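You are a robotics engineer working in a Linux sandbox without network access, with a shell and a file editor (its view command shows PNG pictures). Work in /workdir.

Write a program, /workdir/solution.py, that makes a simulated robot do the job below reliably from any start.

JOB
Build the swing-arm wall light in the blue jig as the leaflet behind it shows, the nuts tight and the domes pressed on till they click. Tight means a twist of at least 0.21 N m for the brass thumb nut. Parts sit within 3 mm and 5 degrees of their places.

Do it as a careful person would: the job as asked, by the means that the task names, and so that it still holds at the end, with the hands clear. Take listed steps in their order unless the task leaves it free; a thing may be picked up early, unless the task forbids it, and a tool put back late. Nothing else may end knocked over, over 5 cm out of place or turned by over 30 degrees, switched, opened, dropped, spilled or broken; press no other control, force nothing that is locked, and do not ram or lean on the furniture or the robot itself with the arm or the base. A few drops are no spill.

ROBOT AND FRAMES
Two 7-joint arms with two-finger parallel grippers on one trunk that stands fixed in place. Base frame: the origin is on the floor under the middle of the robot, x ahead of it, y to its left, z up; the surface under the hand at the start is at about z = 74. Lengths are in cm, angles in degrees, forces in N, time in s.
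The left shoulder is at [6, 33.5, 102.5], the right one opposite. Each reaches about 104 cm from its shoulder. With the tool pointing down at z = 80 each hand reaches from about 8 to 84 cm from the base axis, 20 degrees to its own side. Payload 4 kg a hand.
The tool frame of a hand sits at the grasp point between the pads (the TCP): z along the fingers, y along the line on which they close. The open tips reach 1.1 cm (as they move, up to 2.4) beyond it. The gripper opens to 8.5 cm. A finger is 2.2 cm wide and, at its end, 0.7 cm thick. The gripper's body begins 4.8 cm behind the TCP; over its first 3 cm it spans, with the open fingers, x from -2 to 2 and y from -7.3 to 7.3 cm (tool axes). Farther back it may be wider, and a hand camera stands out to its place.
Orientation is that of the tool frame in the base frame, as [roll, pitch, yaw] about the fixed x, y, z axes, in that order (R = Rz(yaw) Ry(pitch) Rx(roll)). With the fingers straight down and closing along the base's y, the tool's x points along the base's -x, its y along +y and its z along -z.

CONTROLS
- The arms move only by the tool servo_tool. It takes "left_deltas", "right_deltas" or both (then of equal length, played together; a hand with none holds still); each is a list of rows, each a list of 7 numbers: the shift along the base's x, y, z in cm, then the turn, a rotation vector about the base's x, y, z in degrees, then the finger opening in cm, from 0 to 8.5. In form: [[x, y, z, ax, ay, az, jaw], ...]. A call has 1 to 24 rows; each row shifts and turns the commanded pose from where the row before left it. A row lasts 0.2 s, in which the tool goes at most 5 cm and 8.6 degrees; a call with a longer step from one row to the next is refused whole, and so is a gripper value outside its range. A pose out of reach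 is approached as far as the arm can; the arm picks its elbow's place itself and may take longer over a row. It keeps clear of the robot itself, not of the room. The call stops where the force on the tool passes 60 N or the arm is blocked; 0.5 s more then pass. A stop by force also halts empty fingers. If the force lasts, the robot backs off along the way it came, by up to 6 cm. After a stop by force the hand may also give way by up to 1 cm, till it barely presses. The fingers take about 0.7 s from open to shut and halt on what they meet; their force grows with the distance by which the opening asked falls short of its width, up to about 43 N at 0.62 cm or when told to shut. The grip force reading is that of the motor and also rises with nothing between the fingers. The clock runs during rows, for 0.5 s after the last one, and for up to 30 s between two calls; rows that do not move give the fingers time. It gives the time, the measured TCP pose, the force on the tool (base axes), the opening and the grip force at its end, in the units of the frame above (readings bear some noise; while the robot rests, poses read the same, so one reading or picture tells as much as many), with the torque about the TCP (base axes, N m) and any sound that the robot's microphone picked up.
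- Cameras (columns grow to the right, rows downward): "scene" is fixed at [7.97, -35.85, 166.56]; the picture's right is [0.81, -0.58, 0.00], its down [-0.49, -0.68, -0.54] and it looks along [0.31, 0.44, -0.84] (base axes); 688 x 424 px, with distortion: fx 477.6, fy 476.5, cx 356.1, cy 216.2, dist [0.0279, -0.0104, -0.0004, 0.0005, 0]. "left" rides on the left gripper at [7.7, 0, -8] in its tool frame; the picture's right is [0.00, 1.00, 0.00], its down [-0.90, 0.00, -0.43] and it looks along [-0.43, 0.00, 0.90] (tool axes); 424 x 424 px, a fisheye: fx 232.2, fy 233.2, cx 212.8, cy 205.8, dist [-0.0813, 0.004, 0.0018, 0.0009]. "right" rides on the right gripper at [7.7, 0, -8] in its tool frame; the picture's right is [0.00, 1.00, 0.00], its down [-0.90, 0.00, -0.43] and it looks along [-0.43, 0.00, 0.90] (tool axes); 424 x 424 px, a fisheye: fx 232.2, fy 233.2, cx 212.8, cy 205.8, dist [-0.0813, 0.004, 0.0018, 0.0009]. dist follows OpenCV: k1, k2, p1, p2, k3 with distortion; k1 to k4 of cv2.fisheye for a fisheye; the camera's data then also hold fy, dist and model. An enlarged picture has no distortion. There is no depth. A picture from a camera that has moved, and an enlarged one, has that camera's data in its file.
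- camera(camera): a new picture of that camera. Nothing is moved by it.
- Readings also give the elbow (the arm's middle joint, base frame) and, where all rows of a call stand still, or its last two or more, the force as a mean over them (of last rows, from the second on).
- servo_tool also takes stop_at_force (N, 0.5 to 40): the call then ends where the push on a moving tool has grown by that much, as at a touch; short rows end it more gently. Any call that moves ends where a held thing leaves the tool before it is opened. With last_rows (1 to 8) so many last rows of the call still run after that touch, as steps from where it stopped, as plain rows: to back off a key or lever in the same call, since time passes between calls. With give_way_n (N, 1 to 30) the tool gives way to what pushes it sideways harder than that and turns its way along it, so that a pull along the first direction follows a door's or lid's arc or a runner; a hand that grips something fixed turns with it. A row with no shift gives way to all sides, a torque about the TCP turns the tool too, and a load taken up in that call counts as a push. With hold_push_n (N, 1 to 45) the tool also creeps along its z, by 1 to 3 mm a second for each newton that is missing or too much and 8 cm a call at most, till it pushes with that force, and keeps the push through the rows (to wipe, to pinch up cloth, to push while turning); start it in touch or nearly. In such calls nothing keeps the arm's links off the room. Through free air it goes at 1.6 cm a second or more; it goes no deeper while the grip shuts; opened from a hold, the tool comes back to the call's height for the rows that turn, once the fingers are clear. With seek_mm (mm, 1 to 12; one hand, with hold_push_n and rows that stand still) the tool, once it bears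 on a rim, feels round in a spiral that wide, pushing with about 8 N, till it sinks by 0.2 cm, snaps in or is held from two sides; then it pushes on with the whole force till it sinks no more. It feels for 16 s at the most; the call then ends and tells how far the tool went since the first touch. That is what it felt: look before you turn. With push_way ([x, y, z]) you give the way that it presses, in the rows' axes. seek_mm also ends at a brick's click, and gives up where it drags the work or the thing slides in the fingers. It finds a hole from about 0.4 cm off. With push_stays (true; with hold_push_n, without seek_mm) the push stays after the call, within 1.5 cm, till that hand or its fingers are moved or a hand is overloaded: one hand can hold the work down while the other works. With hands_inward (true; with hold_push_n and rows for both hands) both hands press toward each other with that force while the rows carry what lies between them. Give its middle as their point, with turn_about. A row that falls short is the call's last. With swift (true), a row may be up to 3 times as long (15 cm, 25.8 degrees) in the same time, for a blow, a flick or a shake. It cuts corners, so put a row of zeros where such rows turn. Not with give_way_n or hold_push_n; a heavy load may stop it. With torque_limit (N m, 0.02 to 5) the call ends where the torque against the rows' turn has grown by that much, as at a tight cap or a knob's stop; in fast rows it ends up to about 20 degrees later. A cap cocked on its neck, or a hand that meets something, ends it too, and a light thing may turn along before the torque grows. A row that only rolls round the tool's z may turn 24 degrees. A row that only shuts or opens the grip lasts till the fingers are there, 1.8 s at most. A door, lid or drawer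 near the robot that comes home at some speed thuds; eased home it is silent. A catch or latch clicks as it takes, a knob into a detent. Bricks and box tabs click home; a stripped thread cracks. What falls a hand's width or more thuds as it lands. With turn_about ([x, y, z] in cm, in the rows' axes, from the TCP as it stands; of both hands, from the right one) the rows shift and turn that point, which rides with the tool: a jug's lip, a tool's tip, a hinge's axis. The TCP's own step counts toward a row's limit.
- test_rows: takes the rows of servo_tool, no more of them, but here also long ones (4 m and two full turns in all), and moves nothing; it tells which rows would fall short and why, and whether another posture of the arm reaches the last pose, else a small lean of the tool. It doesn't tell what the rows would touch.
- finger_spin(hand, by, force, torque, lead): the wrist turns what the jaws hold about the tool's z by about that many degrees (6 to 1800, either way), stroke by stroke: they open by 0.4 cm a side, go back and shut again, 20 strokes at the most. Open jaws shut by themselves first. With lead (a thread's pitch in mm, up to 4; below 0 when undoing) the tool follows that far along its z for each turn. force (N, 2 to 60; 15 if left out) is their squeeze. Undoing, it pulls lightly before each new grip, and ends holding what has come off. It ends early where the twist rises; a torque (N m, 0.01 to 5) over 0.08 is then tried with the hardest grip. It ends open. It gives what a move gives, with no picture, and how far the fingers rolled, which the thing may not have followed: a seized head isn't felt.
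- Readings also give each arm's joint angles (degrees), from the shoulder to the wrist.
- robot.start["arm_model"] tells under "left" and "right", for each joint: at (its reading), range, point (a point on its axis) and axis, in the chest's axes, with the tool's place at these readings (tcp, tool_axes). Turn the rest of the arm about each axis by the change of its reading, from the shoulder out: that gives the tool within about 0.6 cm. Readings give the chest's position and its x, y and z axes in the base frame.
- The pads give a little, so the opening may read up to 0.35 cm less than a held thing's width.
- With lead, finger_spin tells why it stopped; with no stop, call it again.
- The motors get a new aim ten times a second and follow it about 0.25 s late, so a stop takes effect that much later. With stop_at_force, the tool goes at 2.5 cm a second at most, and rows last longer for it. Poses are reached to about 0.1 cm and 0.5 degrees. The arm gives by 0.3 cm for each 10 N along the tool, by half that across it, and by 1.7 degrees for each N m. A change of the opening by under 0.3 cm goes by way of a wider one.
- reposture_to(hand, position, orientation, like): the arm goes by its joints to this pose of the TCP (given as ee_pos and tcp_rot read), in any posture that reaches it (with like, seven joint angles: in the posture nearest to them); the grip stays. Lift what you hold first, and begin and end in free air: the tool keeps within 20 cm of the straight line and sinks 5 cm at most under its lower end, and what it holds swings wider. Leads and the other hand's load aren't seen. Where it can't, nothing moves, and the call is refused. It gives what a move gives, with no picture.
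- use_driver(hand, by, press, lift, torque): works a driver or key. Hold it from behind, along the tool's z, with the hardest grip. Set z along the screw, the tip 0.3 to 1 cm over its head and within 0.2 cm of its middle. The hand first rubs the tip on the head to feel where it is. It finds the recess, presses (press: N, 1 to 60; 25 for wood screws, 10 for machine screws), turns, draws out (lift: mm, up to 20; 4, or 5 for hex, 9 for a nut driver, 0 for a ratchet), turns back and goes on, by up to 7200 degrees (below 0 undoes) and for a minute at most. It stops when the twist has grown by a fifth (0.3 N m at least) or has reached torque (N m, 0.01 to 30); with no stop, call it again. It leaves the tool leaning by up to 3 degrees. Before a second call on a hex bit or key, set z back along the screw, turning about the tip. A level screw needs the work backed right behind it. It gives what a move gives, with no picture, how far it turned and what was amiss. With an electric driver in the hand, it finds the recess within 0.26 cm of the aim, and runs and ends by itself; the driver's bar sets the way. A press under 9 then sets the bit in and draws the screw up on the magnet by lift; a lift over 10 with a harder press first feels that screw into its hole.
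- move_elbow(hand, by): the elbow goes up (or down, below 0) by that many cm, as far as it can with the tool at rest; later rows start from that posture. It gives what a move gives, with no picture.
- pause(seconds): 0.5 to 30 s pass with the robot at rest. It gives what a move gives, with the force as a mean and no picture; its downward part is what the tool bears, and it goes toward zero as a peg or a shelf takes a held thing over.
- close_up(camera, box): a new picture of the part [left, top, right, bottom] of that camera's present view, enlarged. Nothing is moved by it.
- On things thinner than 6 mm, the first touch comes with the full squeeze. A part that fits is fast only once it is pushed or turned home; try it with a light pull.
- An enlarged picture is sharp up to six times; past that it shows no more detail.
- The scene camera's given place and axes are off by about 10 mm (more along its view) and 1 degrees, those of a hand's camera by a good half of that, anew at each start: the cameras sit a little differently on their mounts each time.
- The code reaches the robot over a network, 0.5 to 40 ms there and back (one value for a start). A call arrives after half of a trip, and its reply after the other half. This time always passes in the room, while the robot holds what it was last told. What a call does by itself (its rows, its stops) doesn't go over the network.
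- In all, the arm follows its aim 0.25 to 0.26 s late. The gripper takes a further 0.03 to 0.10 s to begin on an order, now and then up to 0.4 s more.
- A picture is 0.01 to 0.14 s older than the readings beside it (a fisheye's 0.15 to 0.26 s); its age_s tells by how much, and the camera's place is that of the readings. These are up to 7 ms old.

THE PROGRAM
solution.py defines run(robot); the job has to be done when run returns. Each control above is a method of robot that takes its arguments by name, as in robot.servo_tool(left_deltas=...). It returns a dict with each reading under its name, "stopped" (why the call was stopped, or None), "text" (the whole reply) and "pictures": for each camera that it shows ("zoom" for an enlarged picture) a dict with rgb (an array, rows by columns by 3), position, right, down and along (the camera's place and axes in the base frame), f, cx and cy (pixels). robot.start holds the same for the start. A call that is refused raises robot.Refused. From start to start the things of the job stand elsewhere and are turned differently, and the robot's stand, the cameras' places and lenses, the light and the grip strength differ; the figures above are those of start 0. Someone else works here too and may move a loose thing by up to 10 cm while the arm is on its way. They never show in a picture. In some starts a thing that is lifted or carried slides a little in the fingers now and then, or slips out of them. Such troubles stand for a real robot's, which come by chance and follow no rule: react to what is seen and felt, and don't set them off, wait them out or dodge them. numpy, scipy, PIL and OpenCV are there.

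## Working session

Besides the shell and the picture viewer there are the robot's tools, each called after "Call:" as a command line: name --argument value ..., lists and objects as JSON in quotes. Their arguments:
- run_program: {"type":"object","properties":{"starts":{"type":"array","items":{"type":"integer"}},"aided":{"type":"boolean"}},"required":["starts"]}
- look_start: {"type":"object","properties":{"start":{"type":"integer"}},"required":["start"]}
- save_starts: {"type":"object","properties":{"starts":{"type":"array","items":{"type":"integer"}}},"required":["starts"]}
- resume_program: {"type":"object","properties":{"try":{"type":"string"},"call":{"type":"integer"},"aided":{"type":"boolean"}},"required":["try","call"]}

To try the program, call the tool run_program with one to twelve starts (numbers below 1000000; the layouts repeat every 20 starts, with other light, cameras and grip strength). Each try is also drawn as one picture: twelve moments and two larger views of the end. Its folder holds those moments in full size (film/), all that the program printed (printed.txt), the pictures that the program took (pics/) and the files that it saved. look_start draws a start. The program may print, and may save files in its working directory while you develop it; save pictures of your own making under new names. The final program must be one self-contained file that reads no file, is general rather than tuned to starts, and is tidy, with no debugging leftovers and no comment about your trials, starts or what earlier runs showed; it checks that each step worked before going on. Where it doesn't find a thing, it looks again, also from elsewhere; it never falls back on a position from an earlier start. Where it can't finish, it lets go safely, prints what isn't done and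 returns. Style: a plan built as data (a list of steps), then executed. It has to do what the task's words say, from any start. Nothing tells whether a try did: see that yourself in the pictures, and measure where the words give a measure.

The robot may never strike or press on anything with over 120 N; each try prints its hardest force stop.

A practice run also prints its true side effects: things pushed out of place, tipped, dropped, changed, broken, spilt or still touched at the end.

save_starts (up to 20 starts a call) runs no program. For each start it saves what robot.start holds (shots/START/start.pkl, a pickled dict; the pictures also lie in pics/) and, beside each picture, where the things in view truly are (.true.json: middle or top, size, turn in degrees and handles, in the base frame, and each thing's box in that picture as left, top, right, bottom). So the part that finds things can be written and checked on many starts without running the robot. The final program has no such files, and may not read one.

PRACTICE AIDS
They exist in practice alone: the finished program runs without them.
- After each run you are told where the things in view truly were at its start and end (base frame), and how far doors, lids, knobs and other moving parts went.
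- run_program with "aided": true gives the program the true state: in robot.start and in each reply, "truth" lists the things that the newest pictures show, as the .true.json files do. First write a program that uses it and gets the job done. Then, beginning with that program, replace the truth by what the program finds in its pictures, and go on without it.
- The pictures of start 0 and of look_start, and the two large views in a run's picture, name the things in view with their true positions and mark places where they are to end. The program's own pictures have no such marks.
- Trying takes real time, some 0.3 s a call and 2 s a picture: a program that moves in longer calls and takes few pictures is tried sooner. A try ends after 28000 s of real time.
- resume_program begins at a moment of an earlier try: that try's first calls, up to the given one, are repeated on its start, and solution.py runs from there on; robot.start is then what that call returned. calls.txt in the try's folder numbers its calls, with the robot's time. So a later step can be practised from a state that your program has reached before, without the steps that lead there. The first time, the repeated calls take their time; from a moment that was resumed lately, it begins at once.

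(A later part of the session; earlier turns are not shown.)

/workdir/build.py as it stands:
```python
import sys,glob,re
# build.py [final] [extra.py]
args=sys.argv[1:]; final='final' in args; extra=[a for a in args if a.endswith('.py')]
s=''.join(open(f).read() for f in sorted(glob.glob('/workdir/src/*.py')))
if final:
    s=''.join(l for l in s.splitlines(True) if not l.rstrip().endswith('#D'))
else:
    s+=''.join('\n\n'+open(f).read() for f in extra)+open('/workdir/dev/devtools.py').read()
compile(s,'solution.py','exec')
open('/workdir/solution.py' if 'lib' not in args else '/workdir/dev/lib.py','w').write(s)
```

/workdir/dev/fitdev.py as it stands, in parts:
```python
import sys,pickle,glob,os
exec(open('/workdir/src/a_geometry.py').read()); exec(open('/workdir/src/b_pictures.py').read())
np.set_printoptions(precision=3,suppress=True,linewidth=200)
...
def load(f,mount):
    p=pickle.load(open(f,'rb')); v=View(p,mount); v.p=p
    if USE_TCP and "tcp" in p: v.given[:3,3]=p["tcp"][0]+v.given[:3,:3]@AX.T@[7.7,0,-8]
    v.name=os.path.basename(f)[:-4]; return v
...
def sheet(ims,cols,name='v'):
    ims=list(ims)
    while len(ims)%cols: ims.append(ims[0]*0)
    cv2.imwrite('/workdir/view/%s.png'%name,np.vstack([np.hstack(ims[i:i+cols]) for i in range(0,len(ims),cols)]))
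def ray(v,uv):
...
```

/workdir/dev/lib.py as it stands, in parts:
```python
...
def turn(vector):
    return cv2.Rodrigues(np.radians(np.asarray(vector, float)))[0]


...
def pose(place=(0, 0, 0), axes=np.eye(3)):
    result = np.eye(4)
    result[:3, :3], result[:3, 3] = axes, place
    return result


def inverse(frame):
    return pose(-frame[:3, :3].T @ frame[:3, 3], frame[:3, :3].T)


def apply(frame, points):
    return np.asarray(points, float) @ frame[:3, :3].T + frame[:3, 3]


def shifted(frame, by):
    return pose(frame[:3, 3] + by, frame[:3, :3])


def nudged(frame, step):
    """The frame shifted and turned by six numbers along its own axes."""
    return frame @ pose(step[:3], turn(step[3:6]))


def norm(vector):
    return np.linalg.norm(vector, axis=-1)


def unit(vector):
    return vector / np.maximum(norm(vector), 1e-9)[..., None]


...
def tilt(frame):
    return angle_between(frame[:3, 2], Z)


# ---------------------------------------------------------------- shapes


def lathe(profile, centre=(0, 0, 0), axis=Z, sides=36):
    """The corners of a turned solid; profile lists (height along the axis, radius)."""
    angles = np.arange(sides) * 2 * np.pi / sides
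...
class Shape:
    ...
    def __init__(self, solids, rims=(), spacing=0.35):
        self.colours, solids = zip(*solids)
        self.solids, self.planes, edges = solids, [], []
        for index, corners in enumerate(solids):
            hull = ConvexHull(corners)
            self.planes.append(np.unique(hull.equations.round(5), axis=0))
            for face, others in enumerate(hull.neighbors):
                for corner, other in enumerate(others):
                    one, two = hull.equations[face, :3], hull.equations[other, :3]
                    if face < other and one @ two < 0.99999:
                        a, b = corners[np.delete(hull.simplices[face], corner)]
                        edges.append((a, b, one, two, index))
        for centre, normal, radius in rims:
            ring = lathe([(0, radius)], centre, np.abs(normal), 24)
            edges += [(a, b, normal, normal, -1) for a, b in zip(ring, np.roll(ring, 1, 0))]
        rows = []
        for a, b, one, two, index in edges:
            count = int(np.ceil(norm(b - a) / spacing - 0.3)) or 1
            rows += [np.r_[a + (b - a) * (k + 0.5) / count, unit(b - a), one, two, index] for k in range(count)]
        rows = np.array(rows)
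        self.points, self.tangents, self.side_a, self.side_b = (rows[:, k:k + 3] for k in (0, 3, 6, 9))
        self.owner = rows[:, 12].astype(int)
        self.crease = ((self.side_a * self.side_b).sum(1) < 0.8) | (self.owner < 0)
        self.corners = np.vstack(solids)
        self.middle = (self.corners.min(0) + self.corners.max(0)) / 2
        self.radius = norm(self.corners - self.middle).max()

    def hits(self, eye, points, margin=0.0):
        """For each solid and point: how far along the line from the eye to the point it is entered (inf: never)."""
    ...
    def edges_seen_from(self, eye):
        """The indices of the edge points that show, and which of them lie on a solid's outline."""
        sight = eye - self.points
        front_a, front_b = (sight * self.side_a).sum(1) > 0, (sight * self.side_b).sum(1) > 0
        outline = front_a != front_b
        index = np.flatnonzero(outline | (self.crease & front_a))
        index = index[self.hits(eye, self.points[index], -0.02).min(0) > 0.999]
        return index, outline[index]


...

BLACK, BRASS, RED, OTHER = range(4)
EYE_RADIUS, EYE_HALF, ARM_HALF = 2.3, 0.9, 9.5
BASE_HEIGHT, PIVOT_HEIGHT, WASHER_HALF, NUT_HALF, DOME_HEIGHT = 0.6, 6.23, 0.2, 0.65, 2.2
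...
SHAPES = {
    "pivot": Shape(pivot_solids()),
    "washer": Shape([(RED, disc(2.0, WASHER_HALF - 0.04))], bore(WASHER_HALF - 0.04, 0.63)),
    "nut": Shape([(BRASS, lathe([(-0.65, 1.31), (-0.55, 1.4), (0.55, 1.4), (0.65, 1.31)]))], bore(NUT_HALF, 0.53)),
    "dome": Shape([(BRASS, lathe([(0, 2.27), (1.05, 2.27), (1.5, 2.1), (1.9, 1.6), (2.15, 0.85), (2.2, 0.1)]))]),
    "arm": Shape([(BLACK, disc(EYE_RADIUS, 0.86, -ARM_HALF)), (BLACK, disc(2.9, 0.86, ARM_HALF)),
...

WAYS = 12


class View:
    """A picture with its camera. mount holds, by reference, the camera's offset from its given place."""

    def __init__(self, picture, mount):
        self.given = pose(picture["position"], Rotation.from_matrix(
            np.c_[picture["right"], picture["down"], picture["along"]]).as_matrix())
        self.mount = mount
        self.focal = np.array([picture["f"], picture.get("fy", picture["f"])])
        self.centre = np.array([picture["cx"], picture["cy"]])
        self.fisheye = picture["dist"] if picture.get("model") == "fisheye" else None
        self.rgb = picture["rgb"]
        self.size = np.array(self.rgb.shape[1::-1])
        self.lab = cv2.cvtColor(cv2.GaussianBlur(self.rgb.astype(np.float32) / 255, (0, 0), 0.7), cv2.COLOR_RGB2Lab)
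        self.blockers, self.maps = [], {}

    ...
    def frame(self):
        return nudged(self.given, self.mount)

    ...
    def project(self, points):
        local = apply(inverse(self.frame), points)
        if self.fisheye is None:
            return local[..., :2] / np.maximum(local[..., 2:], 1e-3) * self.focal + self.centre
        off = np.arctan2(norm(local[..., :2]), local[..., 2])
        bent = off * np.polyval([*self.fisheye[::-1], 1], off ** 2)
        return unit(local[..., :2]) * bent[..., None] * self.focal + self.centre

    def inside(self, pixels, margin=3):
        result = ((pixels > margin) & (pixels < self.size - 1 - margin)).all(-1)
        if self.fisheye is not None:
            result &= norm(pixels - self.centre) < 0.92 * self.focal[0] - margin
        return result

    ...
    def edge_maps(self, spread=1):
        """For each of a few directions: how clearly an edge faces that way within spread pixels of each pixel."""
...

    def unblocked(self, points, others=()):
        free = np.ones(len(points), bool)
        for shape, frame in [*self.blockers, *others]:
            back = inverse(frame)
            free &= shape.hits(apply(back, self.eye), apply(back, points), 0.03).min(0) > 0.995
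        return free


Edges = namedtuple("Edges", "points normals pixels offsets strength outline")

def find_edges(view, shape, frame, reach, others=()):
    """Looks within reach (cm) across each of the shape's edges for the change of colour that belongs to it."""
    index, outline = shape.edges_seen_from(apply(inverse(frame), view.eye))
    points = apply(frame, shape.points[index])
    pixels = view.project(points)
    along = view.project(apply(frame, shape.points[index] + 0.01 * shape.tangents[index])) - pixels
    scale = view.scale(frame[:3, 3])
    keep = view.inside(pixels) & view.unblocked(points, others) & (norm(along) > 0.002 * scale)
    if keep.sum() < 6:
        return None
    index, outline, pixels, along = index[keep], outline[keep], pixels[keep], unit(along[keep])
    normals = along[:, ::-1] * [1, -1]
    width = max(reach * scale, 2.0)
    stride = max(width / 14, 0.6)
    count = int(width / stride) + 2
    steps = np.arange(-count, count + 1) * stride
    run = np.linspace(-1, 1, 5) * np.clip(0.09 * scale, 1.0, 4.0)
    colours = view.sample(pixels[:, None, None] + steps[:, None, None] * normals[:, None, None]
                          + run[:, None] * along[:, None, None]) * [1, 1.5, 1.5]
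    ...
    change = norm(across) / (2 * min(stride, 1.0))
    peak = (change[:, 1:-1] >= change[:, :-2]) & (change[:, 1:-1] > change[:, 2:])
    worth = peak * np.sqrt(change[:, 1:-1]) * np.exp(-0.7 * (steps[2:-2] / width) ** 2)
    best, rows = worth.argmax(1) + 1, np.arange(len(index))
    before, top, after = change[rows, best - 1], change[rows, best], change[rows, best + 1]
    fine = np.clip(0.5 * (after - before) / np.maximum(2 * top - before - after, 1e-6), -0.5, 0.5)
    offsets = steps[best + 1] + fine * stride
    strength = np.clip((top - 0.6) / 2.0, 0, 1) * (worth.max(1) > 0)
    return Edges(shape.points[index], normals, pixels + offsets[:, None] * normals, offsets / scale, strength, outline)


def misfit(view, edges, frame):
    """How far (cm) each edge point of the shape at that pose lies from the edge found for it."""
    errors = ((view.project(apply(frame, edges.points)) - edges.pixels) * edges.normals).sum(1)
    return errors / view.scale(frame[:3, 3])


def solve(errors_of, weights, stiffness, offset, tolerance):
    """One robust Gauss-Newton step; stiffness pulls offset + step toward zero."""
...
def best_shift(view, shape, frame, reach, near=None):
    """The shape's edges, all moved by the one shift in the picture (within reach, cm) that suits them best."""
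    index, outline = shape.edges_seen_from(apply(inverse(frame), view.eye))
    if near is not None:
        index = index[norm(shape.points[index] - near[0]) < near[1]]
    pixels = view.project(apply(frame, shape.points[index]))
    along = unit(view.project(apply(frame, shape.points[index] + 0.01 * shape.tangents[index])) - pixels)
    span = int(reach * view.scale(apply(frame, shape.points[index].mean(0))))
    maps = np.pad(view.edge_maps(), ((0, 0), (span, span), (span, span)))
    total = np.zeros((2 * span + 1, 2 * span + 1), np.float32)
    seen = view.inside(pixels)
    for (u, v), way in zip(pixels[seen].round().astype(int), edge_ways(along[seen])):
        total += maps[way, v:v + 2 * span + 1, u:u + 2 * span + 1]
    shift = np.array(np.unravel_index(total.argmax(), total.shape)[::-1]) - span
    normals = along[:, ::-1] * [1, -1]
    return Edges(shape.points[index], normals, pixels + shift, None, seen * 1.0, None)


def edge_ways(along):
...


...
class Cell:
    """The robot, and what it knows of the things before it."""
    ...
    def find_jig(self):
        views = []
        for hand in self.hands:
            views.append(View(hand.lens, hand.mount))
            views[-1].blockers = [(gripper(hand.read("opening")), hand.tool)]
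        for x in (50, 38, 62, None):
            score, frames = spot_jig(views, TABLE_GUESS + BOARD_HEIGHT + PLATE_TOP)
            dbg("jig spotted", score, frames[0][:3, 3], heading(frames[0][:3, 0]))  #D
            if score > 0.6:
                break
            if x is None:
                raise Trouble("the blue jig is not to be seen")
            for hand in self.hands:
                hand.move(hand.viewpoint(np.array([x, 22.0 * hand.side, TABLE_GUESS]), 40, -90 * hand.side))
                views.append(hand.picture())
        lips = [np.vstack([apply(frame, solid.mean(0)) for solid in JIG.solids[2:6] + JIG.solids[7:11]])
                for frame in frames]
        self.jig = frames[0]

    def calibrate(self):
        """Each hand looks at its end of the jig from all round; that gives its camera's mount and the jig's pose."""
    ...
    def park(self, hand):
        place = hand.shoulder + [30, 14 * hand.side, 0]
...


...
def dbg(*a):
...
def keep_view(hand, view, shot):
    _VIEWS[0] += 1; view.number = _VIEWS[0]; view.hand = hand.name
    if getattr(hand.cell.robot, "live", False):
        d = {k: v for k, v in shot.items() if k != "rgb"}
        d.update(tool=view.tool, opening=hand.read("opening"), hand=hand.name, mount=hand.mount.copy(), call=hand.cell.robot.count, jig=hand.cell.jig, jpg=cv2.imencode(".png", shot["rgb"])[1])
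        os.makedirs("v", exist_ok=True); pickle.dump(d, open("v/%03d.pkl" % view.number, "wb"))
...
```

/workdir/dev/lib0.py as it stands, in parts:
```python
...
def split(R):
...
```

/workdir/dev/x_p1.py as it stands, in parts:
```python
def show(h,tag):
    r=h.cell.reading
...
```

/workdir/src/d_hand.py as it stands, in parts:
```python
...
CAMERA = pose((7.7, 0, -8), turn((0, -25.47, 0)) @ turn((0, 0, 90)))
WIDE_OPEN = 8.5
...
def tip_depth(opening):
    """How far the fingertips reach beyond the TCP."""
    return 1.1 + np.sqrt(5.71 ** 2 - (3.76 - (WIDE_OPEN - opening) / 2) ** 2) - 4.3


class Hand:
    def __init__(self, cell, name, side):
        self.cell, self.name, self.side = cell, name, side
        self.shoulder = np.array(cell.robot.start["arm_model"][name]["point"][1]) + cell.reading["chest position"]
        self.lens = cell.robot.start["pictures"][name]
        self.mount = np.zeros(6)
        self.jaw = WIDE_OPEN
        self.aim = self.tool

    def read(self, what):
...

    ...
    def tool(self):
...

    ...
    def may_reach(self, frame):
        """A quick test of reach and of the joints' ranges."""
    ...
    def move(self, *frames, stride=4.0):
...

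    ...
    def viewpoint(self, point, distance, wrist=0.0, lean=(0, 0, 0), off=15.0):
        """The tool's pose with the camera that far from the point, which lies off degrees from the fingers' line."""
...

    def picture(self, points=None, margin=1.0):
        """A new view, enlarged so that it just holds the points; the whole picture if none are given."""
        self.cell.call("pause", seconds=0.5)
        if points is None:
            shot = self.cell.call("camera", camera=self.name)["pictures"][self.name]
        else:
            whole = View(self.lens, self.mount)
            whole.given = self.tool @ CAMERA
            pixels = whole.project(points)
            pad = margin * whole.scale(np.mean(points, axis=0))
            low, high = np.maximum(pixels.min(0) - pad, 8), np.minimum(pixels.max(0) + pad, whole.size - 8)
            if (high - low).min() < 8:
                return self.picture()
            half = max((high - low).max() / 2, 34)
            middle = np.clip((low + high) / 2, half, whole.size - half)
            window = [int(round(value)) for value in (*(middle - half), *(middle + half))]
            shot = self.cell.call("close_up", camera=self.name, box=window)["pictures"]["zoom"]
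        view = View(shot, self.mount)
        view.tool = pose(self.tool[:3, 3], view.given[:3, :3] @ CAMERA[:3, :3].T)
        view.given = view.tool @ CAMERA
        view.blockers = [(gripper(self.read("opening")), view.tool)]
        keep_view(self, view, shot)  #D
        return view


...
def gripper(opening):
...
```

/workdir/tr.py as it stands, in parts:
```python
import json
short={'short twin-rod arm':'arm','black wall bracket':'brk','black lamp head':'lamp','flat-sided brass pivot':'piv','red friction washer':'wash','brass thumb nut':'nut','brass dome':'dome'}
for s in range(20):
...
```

View /workdir/view/v.png

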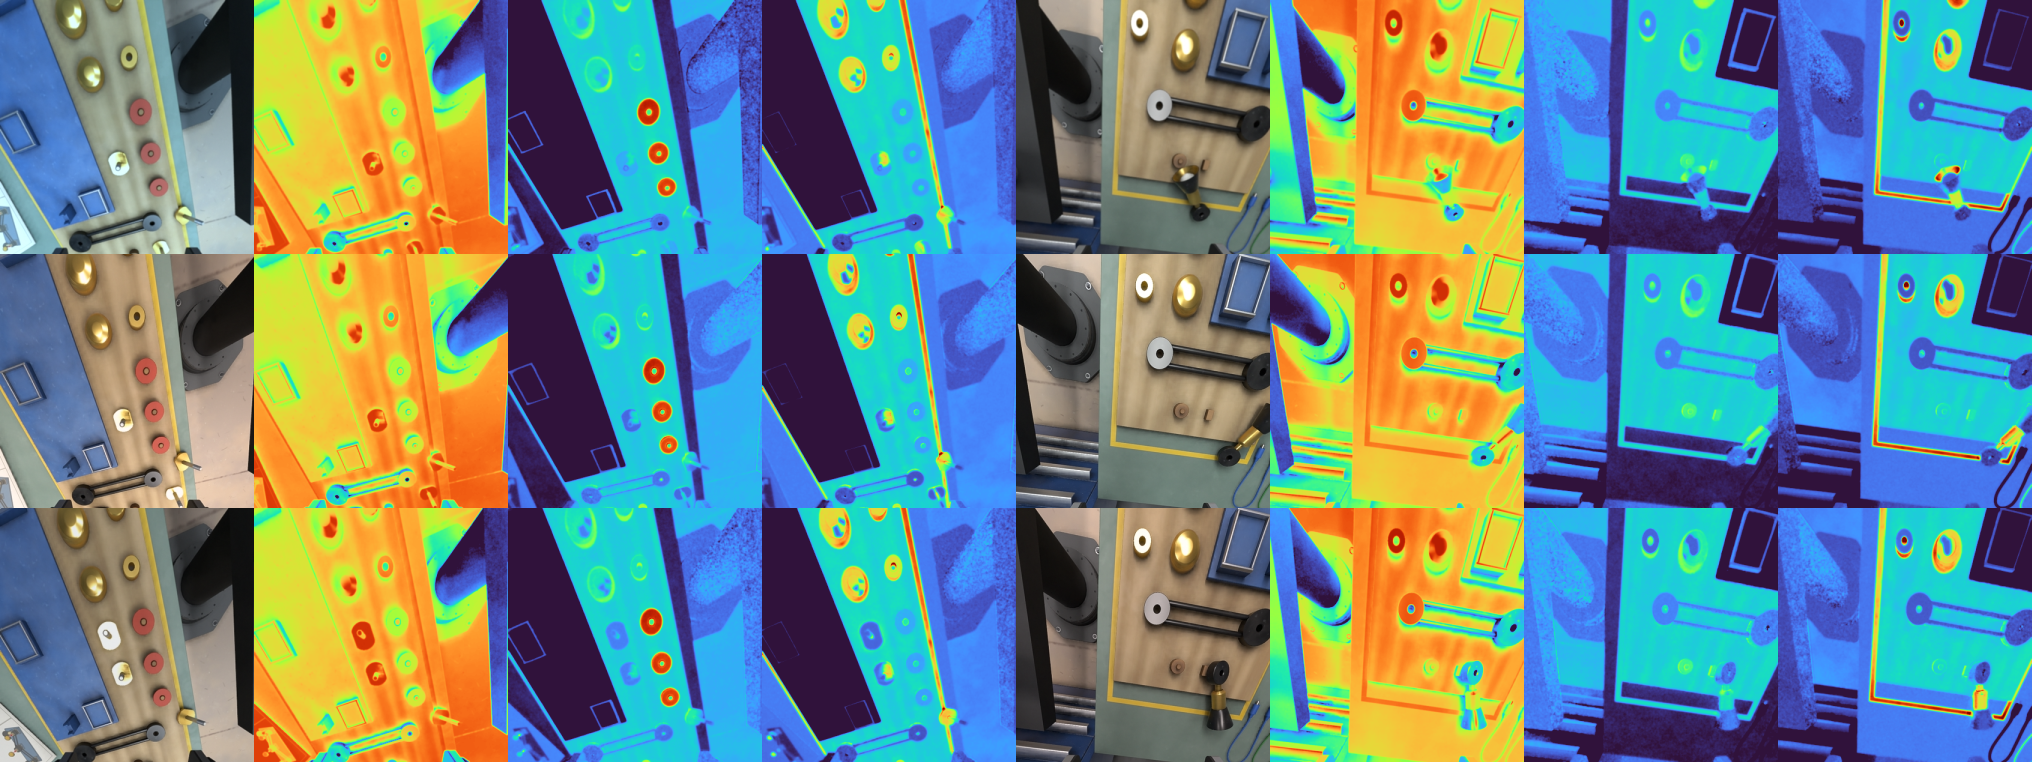

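```bash
cd /workdir; python3 - <<'E'
import re
s=open('src/b_pictures.py').read()
s=s.replace('''    """A picture with its camera. mount holds, by reference, the camera's offset from its given place."""

    def __init__(self, picture, mount):''','''    """A picture with its camera; the hand knows that camera's offset from its given place, and its colour cast."""

    def __init__(self, picture, hand):''')
s=s.replace("self.mount = mount\n","self.hand = hand\n").replace("nudged(self.given, self.mount)","nudged(self.given, self.hand.mount)")
s=s.replace('''    def unblocked(self''','''    @functools.cached_property
    def colour_maps(self):
        """How well each pixel suits black, brass, red or any colour. Glare makes black grey and brass white."""
        rgb = np.log((cv2.GaussianBlur(self.rgb.astype(np.float32), (0, 0), 0.8) + 4) / (self.hand.wood + 4))
        light, red, yellow = rgb[..., 1], rgb[..., 0] - rgb[..., 1] + 0.16, rgb[..., 1] - rgb[..., 2] + 0.26
        black = np.maximum(ramp(light, -0.7, -1.1), 0.8 * ramp(np.hypot(red, yellow), 0.17, 0.09))
        brass = np.maximum(ramp(yellow, 0.33, 0.48), 0.8 * ramp(light, 0.2, 0.4))
        return np.float32([black * ramp(yellow, 0.5, 0.35), brass, ramp(red, 0.35, 0.55), np.full_like(red, 0.7)])

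    def unblocked(self''')
s=s.replace('''WAYS = 12

''','''WAYS = 12


def ramp(value, none, full):
    return np.clip((value - none) / (full - none), 0, 1)

''')
s=s.replace('"points normals pixels offsets strength outline"','"index points normals pixels strength"')
s=s.replace("return Edges(shape.points[index], normals, pixels + offsets[:, None] * normals, offsets / scale, strength, outline)","return Edges(index, shape.points[index], normals, pixels + offsets[:, None] * normals, strength)")
s=s.replace("return Edges(shape.points[index], normals, pixels + shift, None, seen * 1.0, None)","return Edges(index, shape.points[index], normals, pixels + shift, seen * 1.0)")
s=s.replace("index, outline = shape.edges_seen_from","index = shape.edges_seen_from").replace("index, outline, pixels, along = index[keep], outline[keep], pixels[keep], unit(along[keep])","index, pixels, along = index[keep], pixels[keep], unit(along[keep])")
open('src/b_pictures.py','w').write(s)
s=open('src/a_geometry.py').read()
s=s.replace('''        """The indices of the edge points that show, and which of them lie on a solid's outline."""''','''        """The indices of the edge points that show."""''')
s=s.replace('''        outline = front_a != front_b
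        index = np.flatnonzero(outline | (self.crease & front_a))
        index = index[self.hits(eye, self.points[index], -0.02).min(0) > 0.999]
        return index, outline[index]
''','''        index = np.flatnonzero((front_a != front_b) | (self.crease & front_a))
        return index[self.hits(eye, self.points[index], -0.02).min(0) > 0.999]
''')
s=s.replace('''        self.corners = np.vstack(solids)
''','''        self.colour = np.array([*self.colours, OTHER])[self.owner]
        self.inner = self.points + 0.45 * (np.array([solid.mean(0) for solid in solids])[self.owner] - self.points)
        self.corners = np.vstack(solids)
''')
s=s.replace('''# ---------------------------------------------------------------- shapes

''','''# ---------------------------------------------------------------- shapes

BLACK, BRASS, RED, OTHER = range(4)

''')
open('src/a_geometry.py','w').write(s)
s=open('src/a_kit.py').read()
s=s.replace("BLACK, BRASS, RED, OTHER = range(4)\n","")
open('src/a_kit.py','w').write(s)
s=open('src/d_hand.py').read()
s=s.replace("View(self.lens, self.mount)","View(self.lens, self)").replace("View(shot, self.mount)","View(shot, self)").replace("        self.mount = np.zeros(6)\n","        self.mount, self.wood = np.zeros(6), None\n")
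s=s.replace("return 1.1 + np.sqrt(5.71 ** 2 - (3.76 - (WIDE_OPEN - opening) / 2) ** 2) - 4.3","return np.sqrt(5.71 ** 2 - (3.76 - (WIDE_OPEN - opening) / 2) ** 2) - 3.24")
open('src/d_hand.py','w').write(s)
s=open('src/e_cell.py').read()
s=s.replace("View(hand.lens, hand.mount)","View(hand.lens, hand)")
open('src/e_cell.py','w').write(s)
s=open('dev/devtools.py').read()
s=s.replace("view.hand = hand.name","view.side = hand.name").replace("mount=hand.mount.copy(),","mount=hand.mount.copy(), wood=hand.wood,")
open('dev/devtools.py','w').write(s)
E
cat > src/c_finder.py <<'E'


# ---------------------------------------------------------------- finding the parts


class Part:
    def __init__(self, kind, frame, quality=1.0):
        self.kind, self.shape, self.frame, self.quality = kind, SHAPES[kind], frame, quality

    @property
    def middle(self):
        return apply(self.frame, self.shape.middle)

    @property
    def corners(self):
        return apply(self.frame, self.shape.corners)

    def gap(self, points):
        return self.shape.gap(apply(inverse(self.frame), points))

    def overlaps(self, other):
        """Whether the two could only be two readings of one thing."""
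        if norm(self.middle - other.middle) > self.shape.radius + other.shape.radius:
            return False
        return any((a.gap(apply(b.frame, b.shape.inner[::5])) < 0.05).mean() > 0.12
                   for a, b in ((self, other), (other, self)))


def turns(*about):
    """Every product of the listed turns, each given as (axis, angles); the last is made first."""
    return [functools.reduce(np.matmul, chain)
            for chain in itertools.product(*([turn(angle * axis) for angle in angles] for axis, angles in about))]


ALL_ROUND = range(0, 360, 10)
RESTS = {
    "pivot": turns((Z, range(0, 180, 20))) + turns((Z, range(0, 360, 20)), (Y, [24]), (Z, range(0, 180, 45)))
    + turns((Z, range(0, 360, 15)), (Y, [105]), (Z, [0, 90])),
    "washer": turns((Y, [0])) + turns((Z, range(0, 360, 45)), (Y, [25])),
    "nut": turns((Y, [0])) + turns((Z, range(0, 360, 45)), (Y, [30])) + turns((Z, range(0, 180, 20)), (Y, [90])),
    "dome": turns((Y, [0, 180])) + turns((Z, range(0, 360, 45)), (Y, [22])),
    "arm": turns((Z, range(0, 360, 5))),
    "lamp": turns((Z, ALL_ROUND), (Y, [-9]), (X, [-25, 0, 25])),
    "bracket": turns((Z, ALL_ROUND), (Y, [-12]), (X, [-25, 0, 25])),
}


@functools.lru_cache(maxsize=None)
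def template(shape, direction, count=56):
    index = shape.edges_seen_from(10.0 * np.array(direction))
    return index[np.linspace(0, len(index) - 1, count).round().astype(int)]


def sightings(view, kind, spots, floor):
    """The likeliest rough poses of that kind of part, resting at about the floor's height over one of the spots."""
    shape, rests = SHAPES[kind], np.array(RESTS[kind])
    offsets = -rests @ shape.middle
    offsets[:, 2] = -(rests @ shape.corners.T)[:, 2].min(1)
    places = np.c_[spots, np.full(len(spots), floor)]
    pixels = view.project(places + Z)
    places, pixels = places[view.inside(pixels)], pixels[view.inside(pixels)].round().astype(int)
    if not len(places):
        return []
    scale = view.scale(places.mean(0))
    width = int(2 * min(shape.radius, 4) * scale)
    nearby = cv2.blur(view.colour_maps[shape.colours[0]], (width, width))
    places = places[nearby[pixels[:, 1], pixels[:, 0]] > 0.1]
    cues = np.concatenate([view.edge_maps(int(np.clip(0.3 * scale, 2, 9))), view.colour_maps])
    cues = np.pad(cues, ((0, 0), (1, 1), (1, 1)), constant_values=0.35)
    lens = np.array([[view.focal[0], 0, view.centre[0] + 1.5], [0, view.focal[1], view.centre[1] + 1.5], [0, 0, 1]])
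    lens, eye = lens @ view.frame[:3, :3].T, view.eye
    found = []
    tiles = np.floor(places[:, :2] / 7)
    for tile in np.unique(tiles, axis=0):
        here = places[(tiles == tile).all(1)]
        index = np.array([template(shape, tuple(way)) for way in np.round(4 * unit(eye - here.mean(0)) @ rests)])
        edge, inner, ahead = (np.einsum("oij,okj->oki", rests, points[index]) + offsets[:, None]
                              for points in (shape.points, shape.inner, shape.points + 0.01 * shape.tangents))
        ways = edge_ways(view.project(ahead + here.mean(0)) - view.project(edge + here.mean(0)))

        def support(points, layers):
            u, v, depth = (np.float32(points @ row)[..., None] + np.float32((here - eye) @ row) for row in lens)
            u, v = (np.clip(w / depth, 0, size + 1).astype(np.int32) for w, size in zip((u, v), view.size))
            return cues[layers[..., None], v, u].mean(1)

        scores = support(edge, ways) * (0.25 + 0.75 * support(inner[:, ::3], WAYS + shape.colour[index[:, ::3]]))
        found += [(scores[rest, spot], rest, here[spot]) for spot, rest in enumerate(scores.argmax(0))]
    best = []
    for score, rest, place in sorted(found, key=lambda entry: -entry[0])[:400]:
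        if score > 0.36 and len(best) < 6 and all(norm(place - other) > 1.6 for _, other in best):
            best.append((Part(kind, pose(place + offsets[rest], rests[rest]), score), place))
    return [part for part, _ in best]


def fit(views, shape, frame, leeway, reaches, about=None, others=()):
    """The pose at which the shape's edges best meet those in the views.

    leeway tells how far it is likely to be shifted along, and turned about, the axes of the frame `about`."""
    about = pose(apply(frame, shape.middle)) if about is None else about
    held, total = inverse(about) @ frame, np.zeros(6)
    for reach in reaches:
        frame = nudged(about, total) @ held
        found = [(view, edges) for view in views if (edges := find_edges(view, shape, frame, reach, others))]
        if not found:
            break
        weights = np.concatenate([edges.strength * min(16 / len(edges.index), 0.4) for _, edges in found])
        total = total + solve(
            lambda step: np.concatenate([misfit(view, edges, nudged(about, total + step) @ held)
                                         for view, edges in found]),
            weights, 1 / np.square(leeway), total, max(reach / 2.5, 0.03))
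    return nudged(about, total) @ held


def agreement(views, shape, frame, others=()):
    """From 0 to 1: how much of the shape's edges and colours the views confirm, if enough of it is in sight."""
    edge, colour, count, best_share = 0.0, 0.0, 0, 0.0
    for view in views:
        slack = 0.05 + 0.7 / view.scale(frame[:3, 3])
        edges = find_edges(view, shape, frame, 2 * slack, others)
        if edges is None:
            continue
        u, v = np.clip(view.project(apply(frame, shape.inner[edges.index])), 0, view.size - 1).astype(int).T
        edge += (edges.strength * ramp(np.abs(misfit(view, edges, frame)), 1.6 * slack, 0.6 * slack)).sum()
        colour += view.colour_maps[shape.colour[edges.index], v, u].sum()
        count += len(edges.index)
        best_share = max(best_share, len(edges.index) / len(shape.edges_seen_from(apply(inverse(frame), view.eye))))
    return count and edge / count * ramp(colour / count, -0.2, 0.65) * ramp(best_share, 0.1, 0.5)


LOOSE = (1.5, 1.5, 0.8, 12, 12, 15)
COARSE, FINE = (0.7, 0.5, 0.35, 0.25), (0.4, 0.25, 0.15, 0.1, 0.07)


def find_parts(views, kinds, spots, floor, others=()):
    """The parts of these kinds that the views show over the spots, the surest first."""
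    rough = [(part, view) for view in views for kind in kinds for part in sightings(view, kind, spots, floor)]
    fitted = []
    for part, view in sorted(rough, key=lambda entry: -entry[0].quality):
        if any(done.quality > 0.7 and done.overlaps(part) and done.kind == part.kind for done in fitted):
            continue
        frame = fit([view], part.shape, part.frame, LOOSE, COARSE, others=others)
        if agreement([view], part.shape, frame, others) < 0.35:
            continue
        sight = unit(part.middle - view.eye)
        frame = max((shifted(frame, depth * sight) for depth in np.arange(-1.5, 1.6, 0.5)),
                    key=lambda frame: closeness(views, part.shape, frame))
        frame = fit(views, part.shape, frame, LOOSE, (0.5, *FINE), others=others)
        fitted.append(Part(part.kind, frame, agreement(views, part.shape, frame, others)))
    kept = []
    for part in sorted(fitted, key=lambda part: -part.quality):
        if part.quality > 0.3 and not any(part.overlaps(other) for other in kept):
            kept.append(part)
    return kept


def closeness(views, shape, frame):
    """How near the shape's edges lie to edges in the views."""
    total = 0.0
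    for view in views:
        index = template(shape, tuple(np.round(4 * unit(apply(inverse(frame), view.eye)))))
        pixels = view.project(apply(frame, shape.points[index]))
        ways = edge_ways(view.project(apply(frame, shape.points[index] + 0.01 * shape.tangents[index])) - pixels)
        u, v = np.clip(pixels, 0, view.size - 1).round().astype(int).T
        total += np.where(view.inside(pixels), view.edge_maps(2)[ways, v, u], 0.4).mean()
    return total
E
cat > dev/off.py <<'E'
import sys,glob,json,types
exec(open('/workdir/dev/lib.py').read())
def loadv(f,hands=None):
    d=pickle.load(open(f,'rb')); d['rgb']=cv2.imdecode(d['jpg'],1)
    h=types.SimpleNamespace(mount=d['mount'],wood=d.get('wood'),name=d['hand']) if hands is None else hands[d['hand']]
    v=View(d,h); v.tool=d['tool']; v.given=v.tool@CAMERA; v.blockers=[(gripper(d['opening']),v.tool)]; v.d=d; v.side=d['hand']; v.name=f; v.number=int(f[-7:-4]); return v
def draw(v,items,k=1,label=None,cols=None):
    im=cv2.resize((255*(v.rgb[:,:,::-1]/255.)**0.8).astype(np.uint8),None,fx=k,fy=k,interpolation=cv2.INTER_CUBIC if k>=1 else cv2.INTER_AREA)
    for n,(s,T) in enumerate(items):
        i=s.edges_seen_from(apply(inverse(T),v.eye))
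        for q in v.project(apply(T,s.points[i])):
            if abs(q).max()<5000: cv2.circle(im,tuple(int(x) for x in np.round(((q+.5)*k-.5)*16)),int(9*max(k,1)),(cols[n] if cols else (0,255,0)),-1,cv2.LINE_AA,4)
    cv2.putText(im,label or str(v.number),(3,14),0,.45,(0,0,255),1)
    return im
def sheet(ims,cols,name='v'):
    ims=list(ims)
    while len(ims)%cols: ims.append(ims[0]*0)
    cv2.imwrite('/workdir/view/%s.png'%name,np.vstack([np.hstack(ims[i:i+cols]) for i in range(0,len(ims),cols)]))
def calls(run):
    f=open(run+'/calls.pkl','rb'); out=[]
    try:
        while 1: out.append(pickle.load(f))
    except EOFError: return out
SHORT={'short twin-rod arm':'arm','black wall bracket':'bracket','black lamp head':'lamp','flat-sided brass pivot':'pivot','red friction washer':'washer','brass thumb nut':'nut','brass dome':'dome'}
def start_truth(run):
    s=int(run.rstrip('/').split('start')[1])%20; T={}
    for c in ('scene','left','right'):
        for t in json.load(open(f'/workdir/shots/{s}/pics/000_{c}.true.json'))['things']: T[(SHORT[t['name']],tuple(t['centre']))]=t
    return T
def true_jig(run):
    w=max((k[1] for k in start_truth(run) if k[0]=='washer'),key=lambda c:c[1]); return pose([w[0]+19.5,w[1]-18.5,75.2])
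def setwood(vs,jig):
    g=apply(jig,[(x,y,0) for x in np.arange(-22,9,1.) for y in np.arange(-39,40,1.) if not(-9.5<x and abs(y)<22)])
    for side in('left','right'):
        c=[]
        for v in vs:
            if v.side==side:
                q=v.project(g); q=q[v.inside(q)].round().astype(int); c.append(v.rgb[q[:,1],q[:,0]])
        for v in vs:
            if v.side==side: v.hand.wood=np.median(np.vstack(c),0)
E
cat > dev/f1.py <<'E'
exec(open('/workdir/dev/off.py').read())
for run in sys.argv[1:]:
    vs=[loadv(f) for f in sorted(glob.glob(run+'/v/*.pkl'))[10:16]]
    jig=vs[0].d['jig']; setwood(vs,jig)
    spots=apply(jig,[(x,y,0) for x in np.arange(-30,14,.5) for y in np.arange(-56,56,.5)])[:,:2]
    t=_time.time(); P=find_parts(vs,SHAPES,spots,jig[2,3]-.3); print(run,'%.1fs'%(_time.time()-t))
    T=start_truth(run); used=set(); ok=[]
    for p in P:
        k=min((k for k in T if k[0]==p.kind),key=lambda k:norm(p.middle-k[1]),default=None)
        if k and norm(p.middle-k[1])<1.5:
            used.add(k); ok.append('%s %.2f/%.1f/%d'%(p.kind[:3],p.quality,norm(p.middle-k[1]),min(abs(tilt(p.frame)-T[k]['tilt']),abs(180-tilt(p.frame)-T[k]['tilt']))))
        else: print('   extra',p.kind,'%.2f'%p.quality,p.middle,'%.0f'%tilt(p.frame))
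    print('  ',' '.join(ok)); print('   missed',[k for k in T if k not in used])
sheet([draw(v,[(p.shape,p.frame) for p in P],1.2) for v in vs],3)
E
python3 build.py lib; python3 dev/f1.py runs/008_start{0,3,5,9,16,10}
```

```text
runs/008_start0 16.2s
   extra nut 0.89 [67.9  51.02 74.71] 76
   extra nut 0.86 [ 63.47 -34.96  74.35] 101
   extra nut 0.84 [36.79 53.96 74.47] 78
   extra nut 0.82 [ 48.82 -35.03  74.4 ] 105
   extra nut 0.80 [65.66 51.21 76.26] 81
   extra nut 0.80 [40.42 53.74 75.32] 76
   extra nut 0.67 [ 33.09 -31.77  75.28] 101
   extra pivot 0.62 [65.35 50.42 78.15] 110
   extra nut 0.58 [32.83 29.41 74.8 ] 102
   extra nut 0.54 [33.06 51.91 74.75] 105
   extra nut 0.53 [57.6  48.8  75.24] 101
   extra pivot 0.53 [64.32 52.35 76.95] 104
   extra nut 0.47 [ 65.59 -32.48  76.15] 74
   extra nut 0.45 [42.7  -8.39 74.81] 5
   extra nut 0.44 [33.27 49.27 76.01] 103
   extra nut 0.44 [32.87 26.79 75.07] 103
   extra nut 0.43 [44.1  43.39 77.76] 94
   extra bracket 0.43 [67.97  0.89 78.07] 27
   extra pivot 0.42 [43.94 22.04 76.5 ] 107
   extra arm 0.36 [69.37  0.16 76.48] 4
   extra nut 0.36 [32.77 32.77 74.76] 104
   extra bracket 0.33 [ 50.21 -21.37  76.11] 15
   extra pivot 0.33 [43.62 44.97 75.1 ] 107
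   dom 1.00/0.3/17 arm 0.97/0.0/0 was 0.95/0.0/0 piv 0.95/0.0/0 bra 0.94/0.1/0 dom 0.94/0.2/20 piv 0.94/0.0/0 arm 0.93/0.0/1 piv 0.91/0.1/0 was 0.89/0.1/0 nut 0.88/0.0/6 was 0.88/0.0/2 lam 0.86/0.0/0 nut 0.84/0.1/1 dom 0.78/0.2/19 nut 0.76/0.9/26
   missed []
runs/008_start3 16.3s
   extra nut 0.90 [ 70.83 -47.79  75.31] 80
   extra nut 0.81 [69.26 39.08 74.44] 73
   extra washer 0.66 [41.83  5.85 74.44] 15
   extra nut 0.63 [38.09 35.93 75.22] 101
   extra nut 0.52 [72.37 36.38 74.7 ] 34
   extra pivot 0.47 [40.89 13.34 76.  ] 102
   extra nut 0.47 [48.99 33.16 78.04] 92
   extra dome 0.46 [69.05 35.48 78.43] 43
   extra pivot 0.42 [ 54.45 -51.29  74.68] 108
   extra nut 0.42 [ 47.63 -24.13  74.6 ] 30
   extra pivot 0.41 [ 60.98 -47.17  75.18] 104
   extra nut 0.41 [38.25 28.11 77.26] 101
   extra pivot 0.39 [ 57.44 -46.59  74.95] 104
   extra pivot 0.38 [67.99 35.   75.79] 103
   extra pivot 0.37 [ 40.81 -45.9   75.45] 104
   extra pivot 0.36 [40.88  5.88 75.74] 102
   extra pivot 0.32 [ 53.74 -48.96  77.64] 109
   piv 0.94/0.1/0 arm 0.94/0.1/0 arm 0.93/0.1/0 bra 0.92/0.2/0 lam 0.92/0.1/0 piv 0.92/0.1/0 was 0.90/0.2/2 dom 0.90/0.4/27 dom 0.90/0.3/18 was 0.88/0.7/23 nut 0.88/0.1/0 nut 0.86/0.2/0 piv 0.85/0.1/0 nut 0.84/0.2/4 was 0.83/0.2/1 dom 0.82/0.1/2
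   missed []
runs/008_start5 15.9s
   extra nut 0.95 [ 55.21 -34.92  74.21] 104
   extra nut 0.90 [65.82 51.91 75.28] 81
   extra nut 0.88 [38.92 53.94 74.37] 74
   extra nut 0.85 [36.36 53.98 74.35] 73
   extra nut 0.85 [41.39 54.   74.28] 73
   extra nut 0.62 [ 63.63 -34.46  76.19] 102
   extra nut 0.57 [66.95 51.14 77.12] 88
   extra nut 0.56 [ 32.92 -32.47  74.8 ] 100
   extra pivot 0.53 [65.41 50.48 77.63] 107
   extra nut 0.52 [42.55 20.3  77.32] 93
   extra nut 0.49 [ 33.13 -28.74  76.17] 102
   extra pivot 0.46 [36.05 27.28 75.76] 105
   extra nut 0.46 [32.81 30.96 74.65] 104
   extra pivot 0.45 [ 63.06 -30.67  76.07] 105
   extra nut 0.44 [33.45 51.48 76.18] 105
   extra nut 0.44 [43.26 -1.53 74.61] 25
   extra nut 0.42 [42.38 -8.11 75.09] 19
   extra nut 0.42 [ 55.79 -28.83  75.25] 95
   extra nut 0.42 [33.24 34.54 77.  ] 92
   extra pivot 0.37 [52.27 49.88 77.47] 106
   extra pivot 0.34 [44.04 50.73 76.61] 108
   extra nut 0.30 [32.28 36.82 77.26] 88
   extra bracket 0.30 [ 54.3  -23.28  75.18] 16
   arm 0.96/0.1/0 dom 0.94/0.4/18 bra 0.92/0.2/1 arm 0.91/0.4/0 piv 0.90/0.7/0 was 0.88/0.2/2 piv 0.88/0.2/0 nut 0.87/0.5/0 piv 0.84/0.5/0 nut 0.84/0.3/9 dom 0.84/0.6/18 lam 0.75/0.3/5 dom 0.74/0.5/16 was 0.72/0.5/14 nut 0.71/0.4/1 was 0.65/0.5/25
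   missed []
runs/008_start9 15.1s
   extra nut 0.87 [36.68 38.93 74.66] 73
   extra nut 0.80 [ 25.14 -49.58  75.69] 105
   extra nut 0.80 [ 55.87 -47.22  74.96] 80
   extra nut 0.76 [54.09 38.75 75.14] 75
   extra nut 0.66 [26.68 38.83 74.89] 75
   extra nut 0.61 [ 55.83 -44.07  76.38] 79
   extra nut 0.60 [ 23.08 -47.19  74.86] 103
   extra nut 0.56 [57.47 36.12 76.26] 74
   extra nut 0.56 [23.   36.77 75.15] 101
   extra nut 0.50 [55.24 35.2  77.63] 75
   extra pivot 0.49 [ 60.51 -23.54  78.06] 26
   extra nut 0.44 [ 33.4  -16.48  74.98] 19
   extra bracket 0.42 [ 60.67 -17.2   76.35] 13
   extra bracket 0.34 [ 59.29 -19.58  76.47] 28
   extra nut 0.33 [37.49 29.49 75.76] 38
   arm 0.97/0.1/0 dom 0.94/0.4/19 piv 0.93/0.0/0 was 0.93/0.3/12 piv 0.92/0.1/0 bra 0.92/0.1/0 piv 0.91/0.1/0 was 0.90/0.1/5 was 0.89/0.1/2 nut 0.89/0.0/5 dom 0.88/0.4/15 lam 0.85/0.2/0 arm 0.85/0.1/0 dom 0.84/0.2/18 nut 0.79/0.1/2 nut 0.73/0.3/9
   missed []
runs/008_start16 15.8s
   extra nut 0.93 [ 61.27 -34.98  74.15] 105
   extra nut 0.85 [41.22 53.86 74.89] 77
   extra nut 0.84 [69.5  54.01 74.57] 74
   extra nut 0.60 [ 38.04 -32.83  74.79] 98
   extra nut 0.60 [ 40.83 -34.77  74.76] 104
   extra nut 0.57 [72.38 51.35 75.54] 91
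   extra nut 0.56 [38.28 51.75 75.44] 104
   extra pivot 0.52 [ 70.71 -30.49  75.18] 100
   extra pivot 0.49 [69.4  50.69 77.43] 110
   extra nut 0.48 [ 68.46 -34.28  76.82] 101
   extra nut 0.47 [48.18  6.08 74.52] 30
   extra pivot 0.47 [40.82 27.12 75.02] 104
   extra pivot 0.39 [ 65.62 -29.33  80.41] 23
   extra dome 0.37 [40.3  -3.68 77.19] 173
   extra pivot 0.36 [49.   22.17 76.24] 109
   extra dome 0.36 [41.25 -9.13 77.59] 176
   extra dome 0.35 [ 69.88 -33.32  75.33] 20
   extra nut 0.35 [38.46 49.34 76.13] 103
   extra pivot 0.33 [ 40.81 -29.89  75.04] 100
   extra bracket 0.32 [ 66.68 -29.43  78.38] 28
   extra pivot 0.32 [ 41.26 -29.95  76.34] 105
   arm 0.96/0.1/1 bra 0.95/0.1/0 arm 0.94/0.1/1 piv 0.94/0.1/0 piv 0.93/0.1/0 dom 0.92/0.2/16 was 0.92/0.0/0 lam 0.91/0.1/0 dom 0.90/0.2/19 nut 0.90/0.1/1 was 0.89/0.2/2 nut 0.88/0.9/17 piv 0.86/0.1/0 dom 0.84/0.2/18 was 0.83/0.1/3 nut 0.72/0.2/21
   missed []
runs/008_start10 16.3s
   extra nut 0.86 [ 63.19 -34.96  74.08] 102
   extra nut 0.84 [ 49.72 -35.    73.99] 103
   extra nut 0.83 [65.08 53.81 75.08] 75
   extra nut 0.82 [ 58.03 -34.95  74.12] 102
   extra nut 0.76 [40.31 53.64 75.84] 73
   extra nut 0.69 [ 39.4  -34.87  74.78] 106
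   extra nut 0.61 [ 34.86 -34.86  74.81] 107
   extra nut 0.60 [44.73 20.23 76.7 ] 86
   extra nut 0.59 [61.82 48.26 75.29] 90
   extra nut 0.58 [67.66 51.41 74.82] 85
   extra nut 0.55 [32.84 26.13 74.9 ] 103
   extra nut 0.53 [33.74 36.87 78.14] 73
   extra arm 0.52 [70.38  3.56 75.7 ] 2
   extra nut 0.47 [42.07 -9.33 74.89] 81
   extra arm 0.44 [69.17  1.28 76.81] 3
   extra nut 0.43 [ 38.85 -34.2   77.29] 102
   extra pivot 0.42 [ 65.85 -31.61  74.25] 105
   extra nut 0.41 [33.42 50.84 76.25] 106
   extra arm 0.37 [71.04  5.69 74.63] 3
   extra bracket 0.36 [67.15 -0.22 78.63] 30
   extra pivot 0.36 [ 47.25 -31.33  76.99] 107
   extra pivot 0.36 [ 35.73 -30.97  74.64] 109
   extra nut 0.32 [32.74 34.54 77.24] 88
   dom 0.97/0.2/17 arm 0.94/0.1/0 piv 0.92/0.0/0 bra 0.92/0.1/1 piv 0.91/0.0/0 arm 0.91/0.1/0 dom 0.89/0.2/13 was 0.87/0.1/1 was 0.84/0.1/2 piv 0.82/0.0/0 nut 0.81/0.2/3 was 0.81/0.1/0 nut 0.77/0.1/11 dom 0.77/0.3/21 lam 0.75/0.2/0 nut 0.74/1.2/20
   missed []
```

```bash
cd /workdir; cat > dev/x_p2.py <<'E'
def run(robot):
    cell=Cell(robot); L,R=cell.hands
    cell.find_jig(); cell.calibrate()
    h=R
    for p,r in ((np.array([43.5,-9,76.3]),3.3),(np.array([36.7,-9,75.85]),2.2)):
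        across = unit((p - h.shoulder) * [1, 1, 0])
        for wrist,lean,dist,off in ((-90,0,19,0),(-90,35,21,30),(90,-35,21,30),(0,0,19,35),(-90,45,24,35),(140,0,19,35)):
            f=h.viewpoint(p,dist,wrist*h.side,lean*across,off)
            if not h.may_reach(f) or f[2,3]<84: dbg('skip',wrist,lean,f[:3,3]); continue
            h.move(f); h.picture([p],r)
    cell.park(h)
E
python3 build.py dev/x_p2.py
```

```text
(no output)
```

Call:
run_program --starts '[0]'

```text
start 0: the program ran to its end; ended at 100 s after 61 calls; force stops 0; side effects: none; picture: runs/010_start0/film.png
truly, at the start (base frame, cm): short twin-rod arm middle [50.3, 36.0, 76.1], turned -180.0 degrees; short twin-rod arm middle [50.3, -17.0, 76.1], turned -180.0 degrees; black wall bracket middle [57.6, 49.4, 76.5], turned 150.0 degrees; black lamp head middle [47.5, -28.5, 77.0], turned 143.0 degrees; flat-sided brass pivot middle [43.4, 42.3, 78.3], turned -7.0 degrees; red friction washer middle [37.0, 28.0, 76.6], turned -90.0 degrees; flat-sided brass pivot middle [43.7, 20.7, 78.3], turned -90.0 degrees; red friction washer middle [37.0, 20.7, 76.6], turned -90.0 degrees; flat-sided brass pivot middle [43.7, 13.4, 78.3], turned -90.0 degrees; red friction washer middle [37.0, 13.4, 76.6], turned -90.0 degrees; brass thumb nut middle [34.9, 7.1, 75.8], turned 77.0 degrees; brass dome middle [43.5, 5.6, 76.3], turned -90.0 degrees; brass thumb nut middle [36.7, -1.7, 75.8], turned -90.0 degrees; brass dome middle [43.5, -1.7, 76.3], turned -90.0 degrees; brass thumb nut middle [36.7, -9.0, 75.8], turned -90.0 degrees; brass dome middle [43.5, -9.0, 76.3], turned -90.0 degrees
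truly, at the end (base frame, cm): short twin-rod arm middle [50.3, 36.0, 76.1], turned -180.0 degrees; short twin-rod arm middle [50.3, -17.0, 76.1], turned -180.0 degrees; black wall bracket middle [57.6, 49.4, 76.5], turned 150.0 degrees; black lamp head middle [47.5, -28.5, 77.0], turned 143.0 degrees; flat-sided brass pivot middle [43.4, 42.3, 78.3], turned -7.0 degrees; red friction washer middle [37.0, 28.0, 76.6], turned -90.0 degrees; flat-sided brass pivot middle [43.7, 20.7, 78.3], turned -90.0 degrees; red friction washer middle [37.0, 20.7, 76.6], turned -90.0 degrees; flat-sided brass pivot middle [43.7, 13.4, 78.3], turned -90.0 degrees; red friction washer middle [37.0, 13.4, 76.6], turned -90.0 degrees; brass thumb nut middle [34.9, 7.1, 75.8], turned 77.0 degrees; brass dome middle [43.5, 5.6, 76.3], turned -90.0 degrees; brass thumb nut middle [36.7, -1.7, 75.8], turned -90.0 degrees; brass dome middle [43.5, -1.7, 76.3], turned -90.0 degrees; brass thumb nut middle [36.7, -9.0, 75.8], turned -90.0 degrees; brass dome middle [43.5, -9.0, 76.3], turned -90.0 degrees
[0 0s] jig spotted 0.934 [55.76  9.5  75.2 ] 0.000
[32 47s] jig [56.48  9.51 75.21] 0.013 [-0.24 -0.11 -0.67 -0.66  0.05 -0.4 ] [-0.18  0.61  0.4  -0.24  0.07  0.14]
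[42 64s] skip 0 0 [46.18 -7.25 83.86]
[46 73s] skip 140 0 [ 42.57 -12.06  83.86]
[56 87s] skip 0 0 [39.2  -7.01 83.41]
[60 96s] skip 140 0 [ 36.06 -12.13  83.41]
real time 99 s, cpu 3 s, 18 views
```

```bash
cd /workdir; cat > dev/s4.py <<'E'
exec(open('/workdir/dev/off.py').read())
vs=[loadv(f) for f in sorted(glob.glob('runs/010_start0/v/*.pkl'))[10:]]
sheet([draw(v,[(SHAPES['dome'],pose((43.5,-9,75.2))),(SHAPES['nut'],pose((36.7,-9,75.85)))],1) for v in vs],4)
E
python3 dev/s4.py
```

```text
(no output)
```

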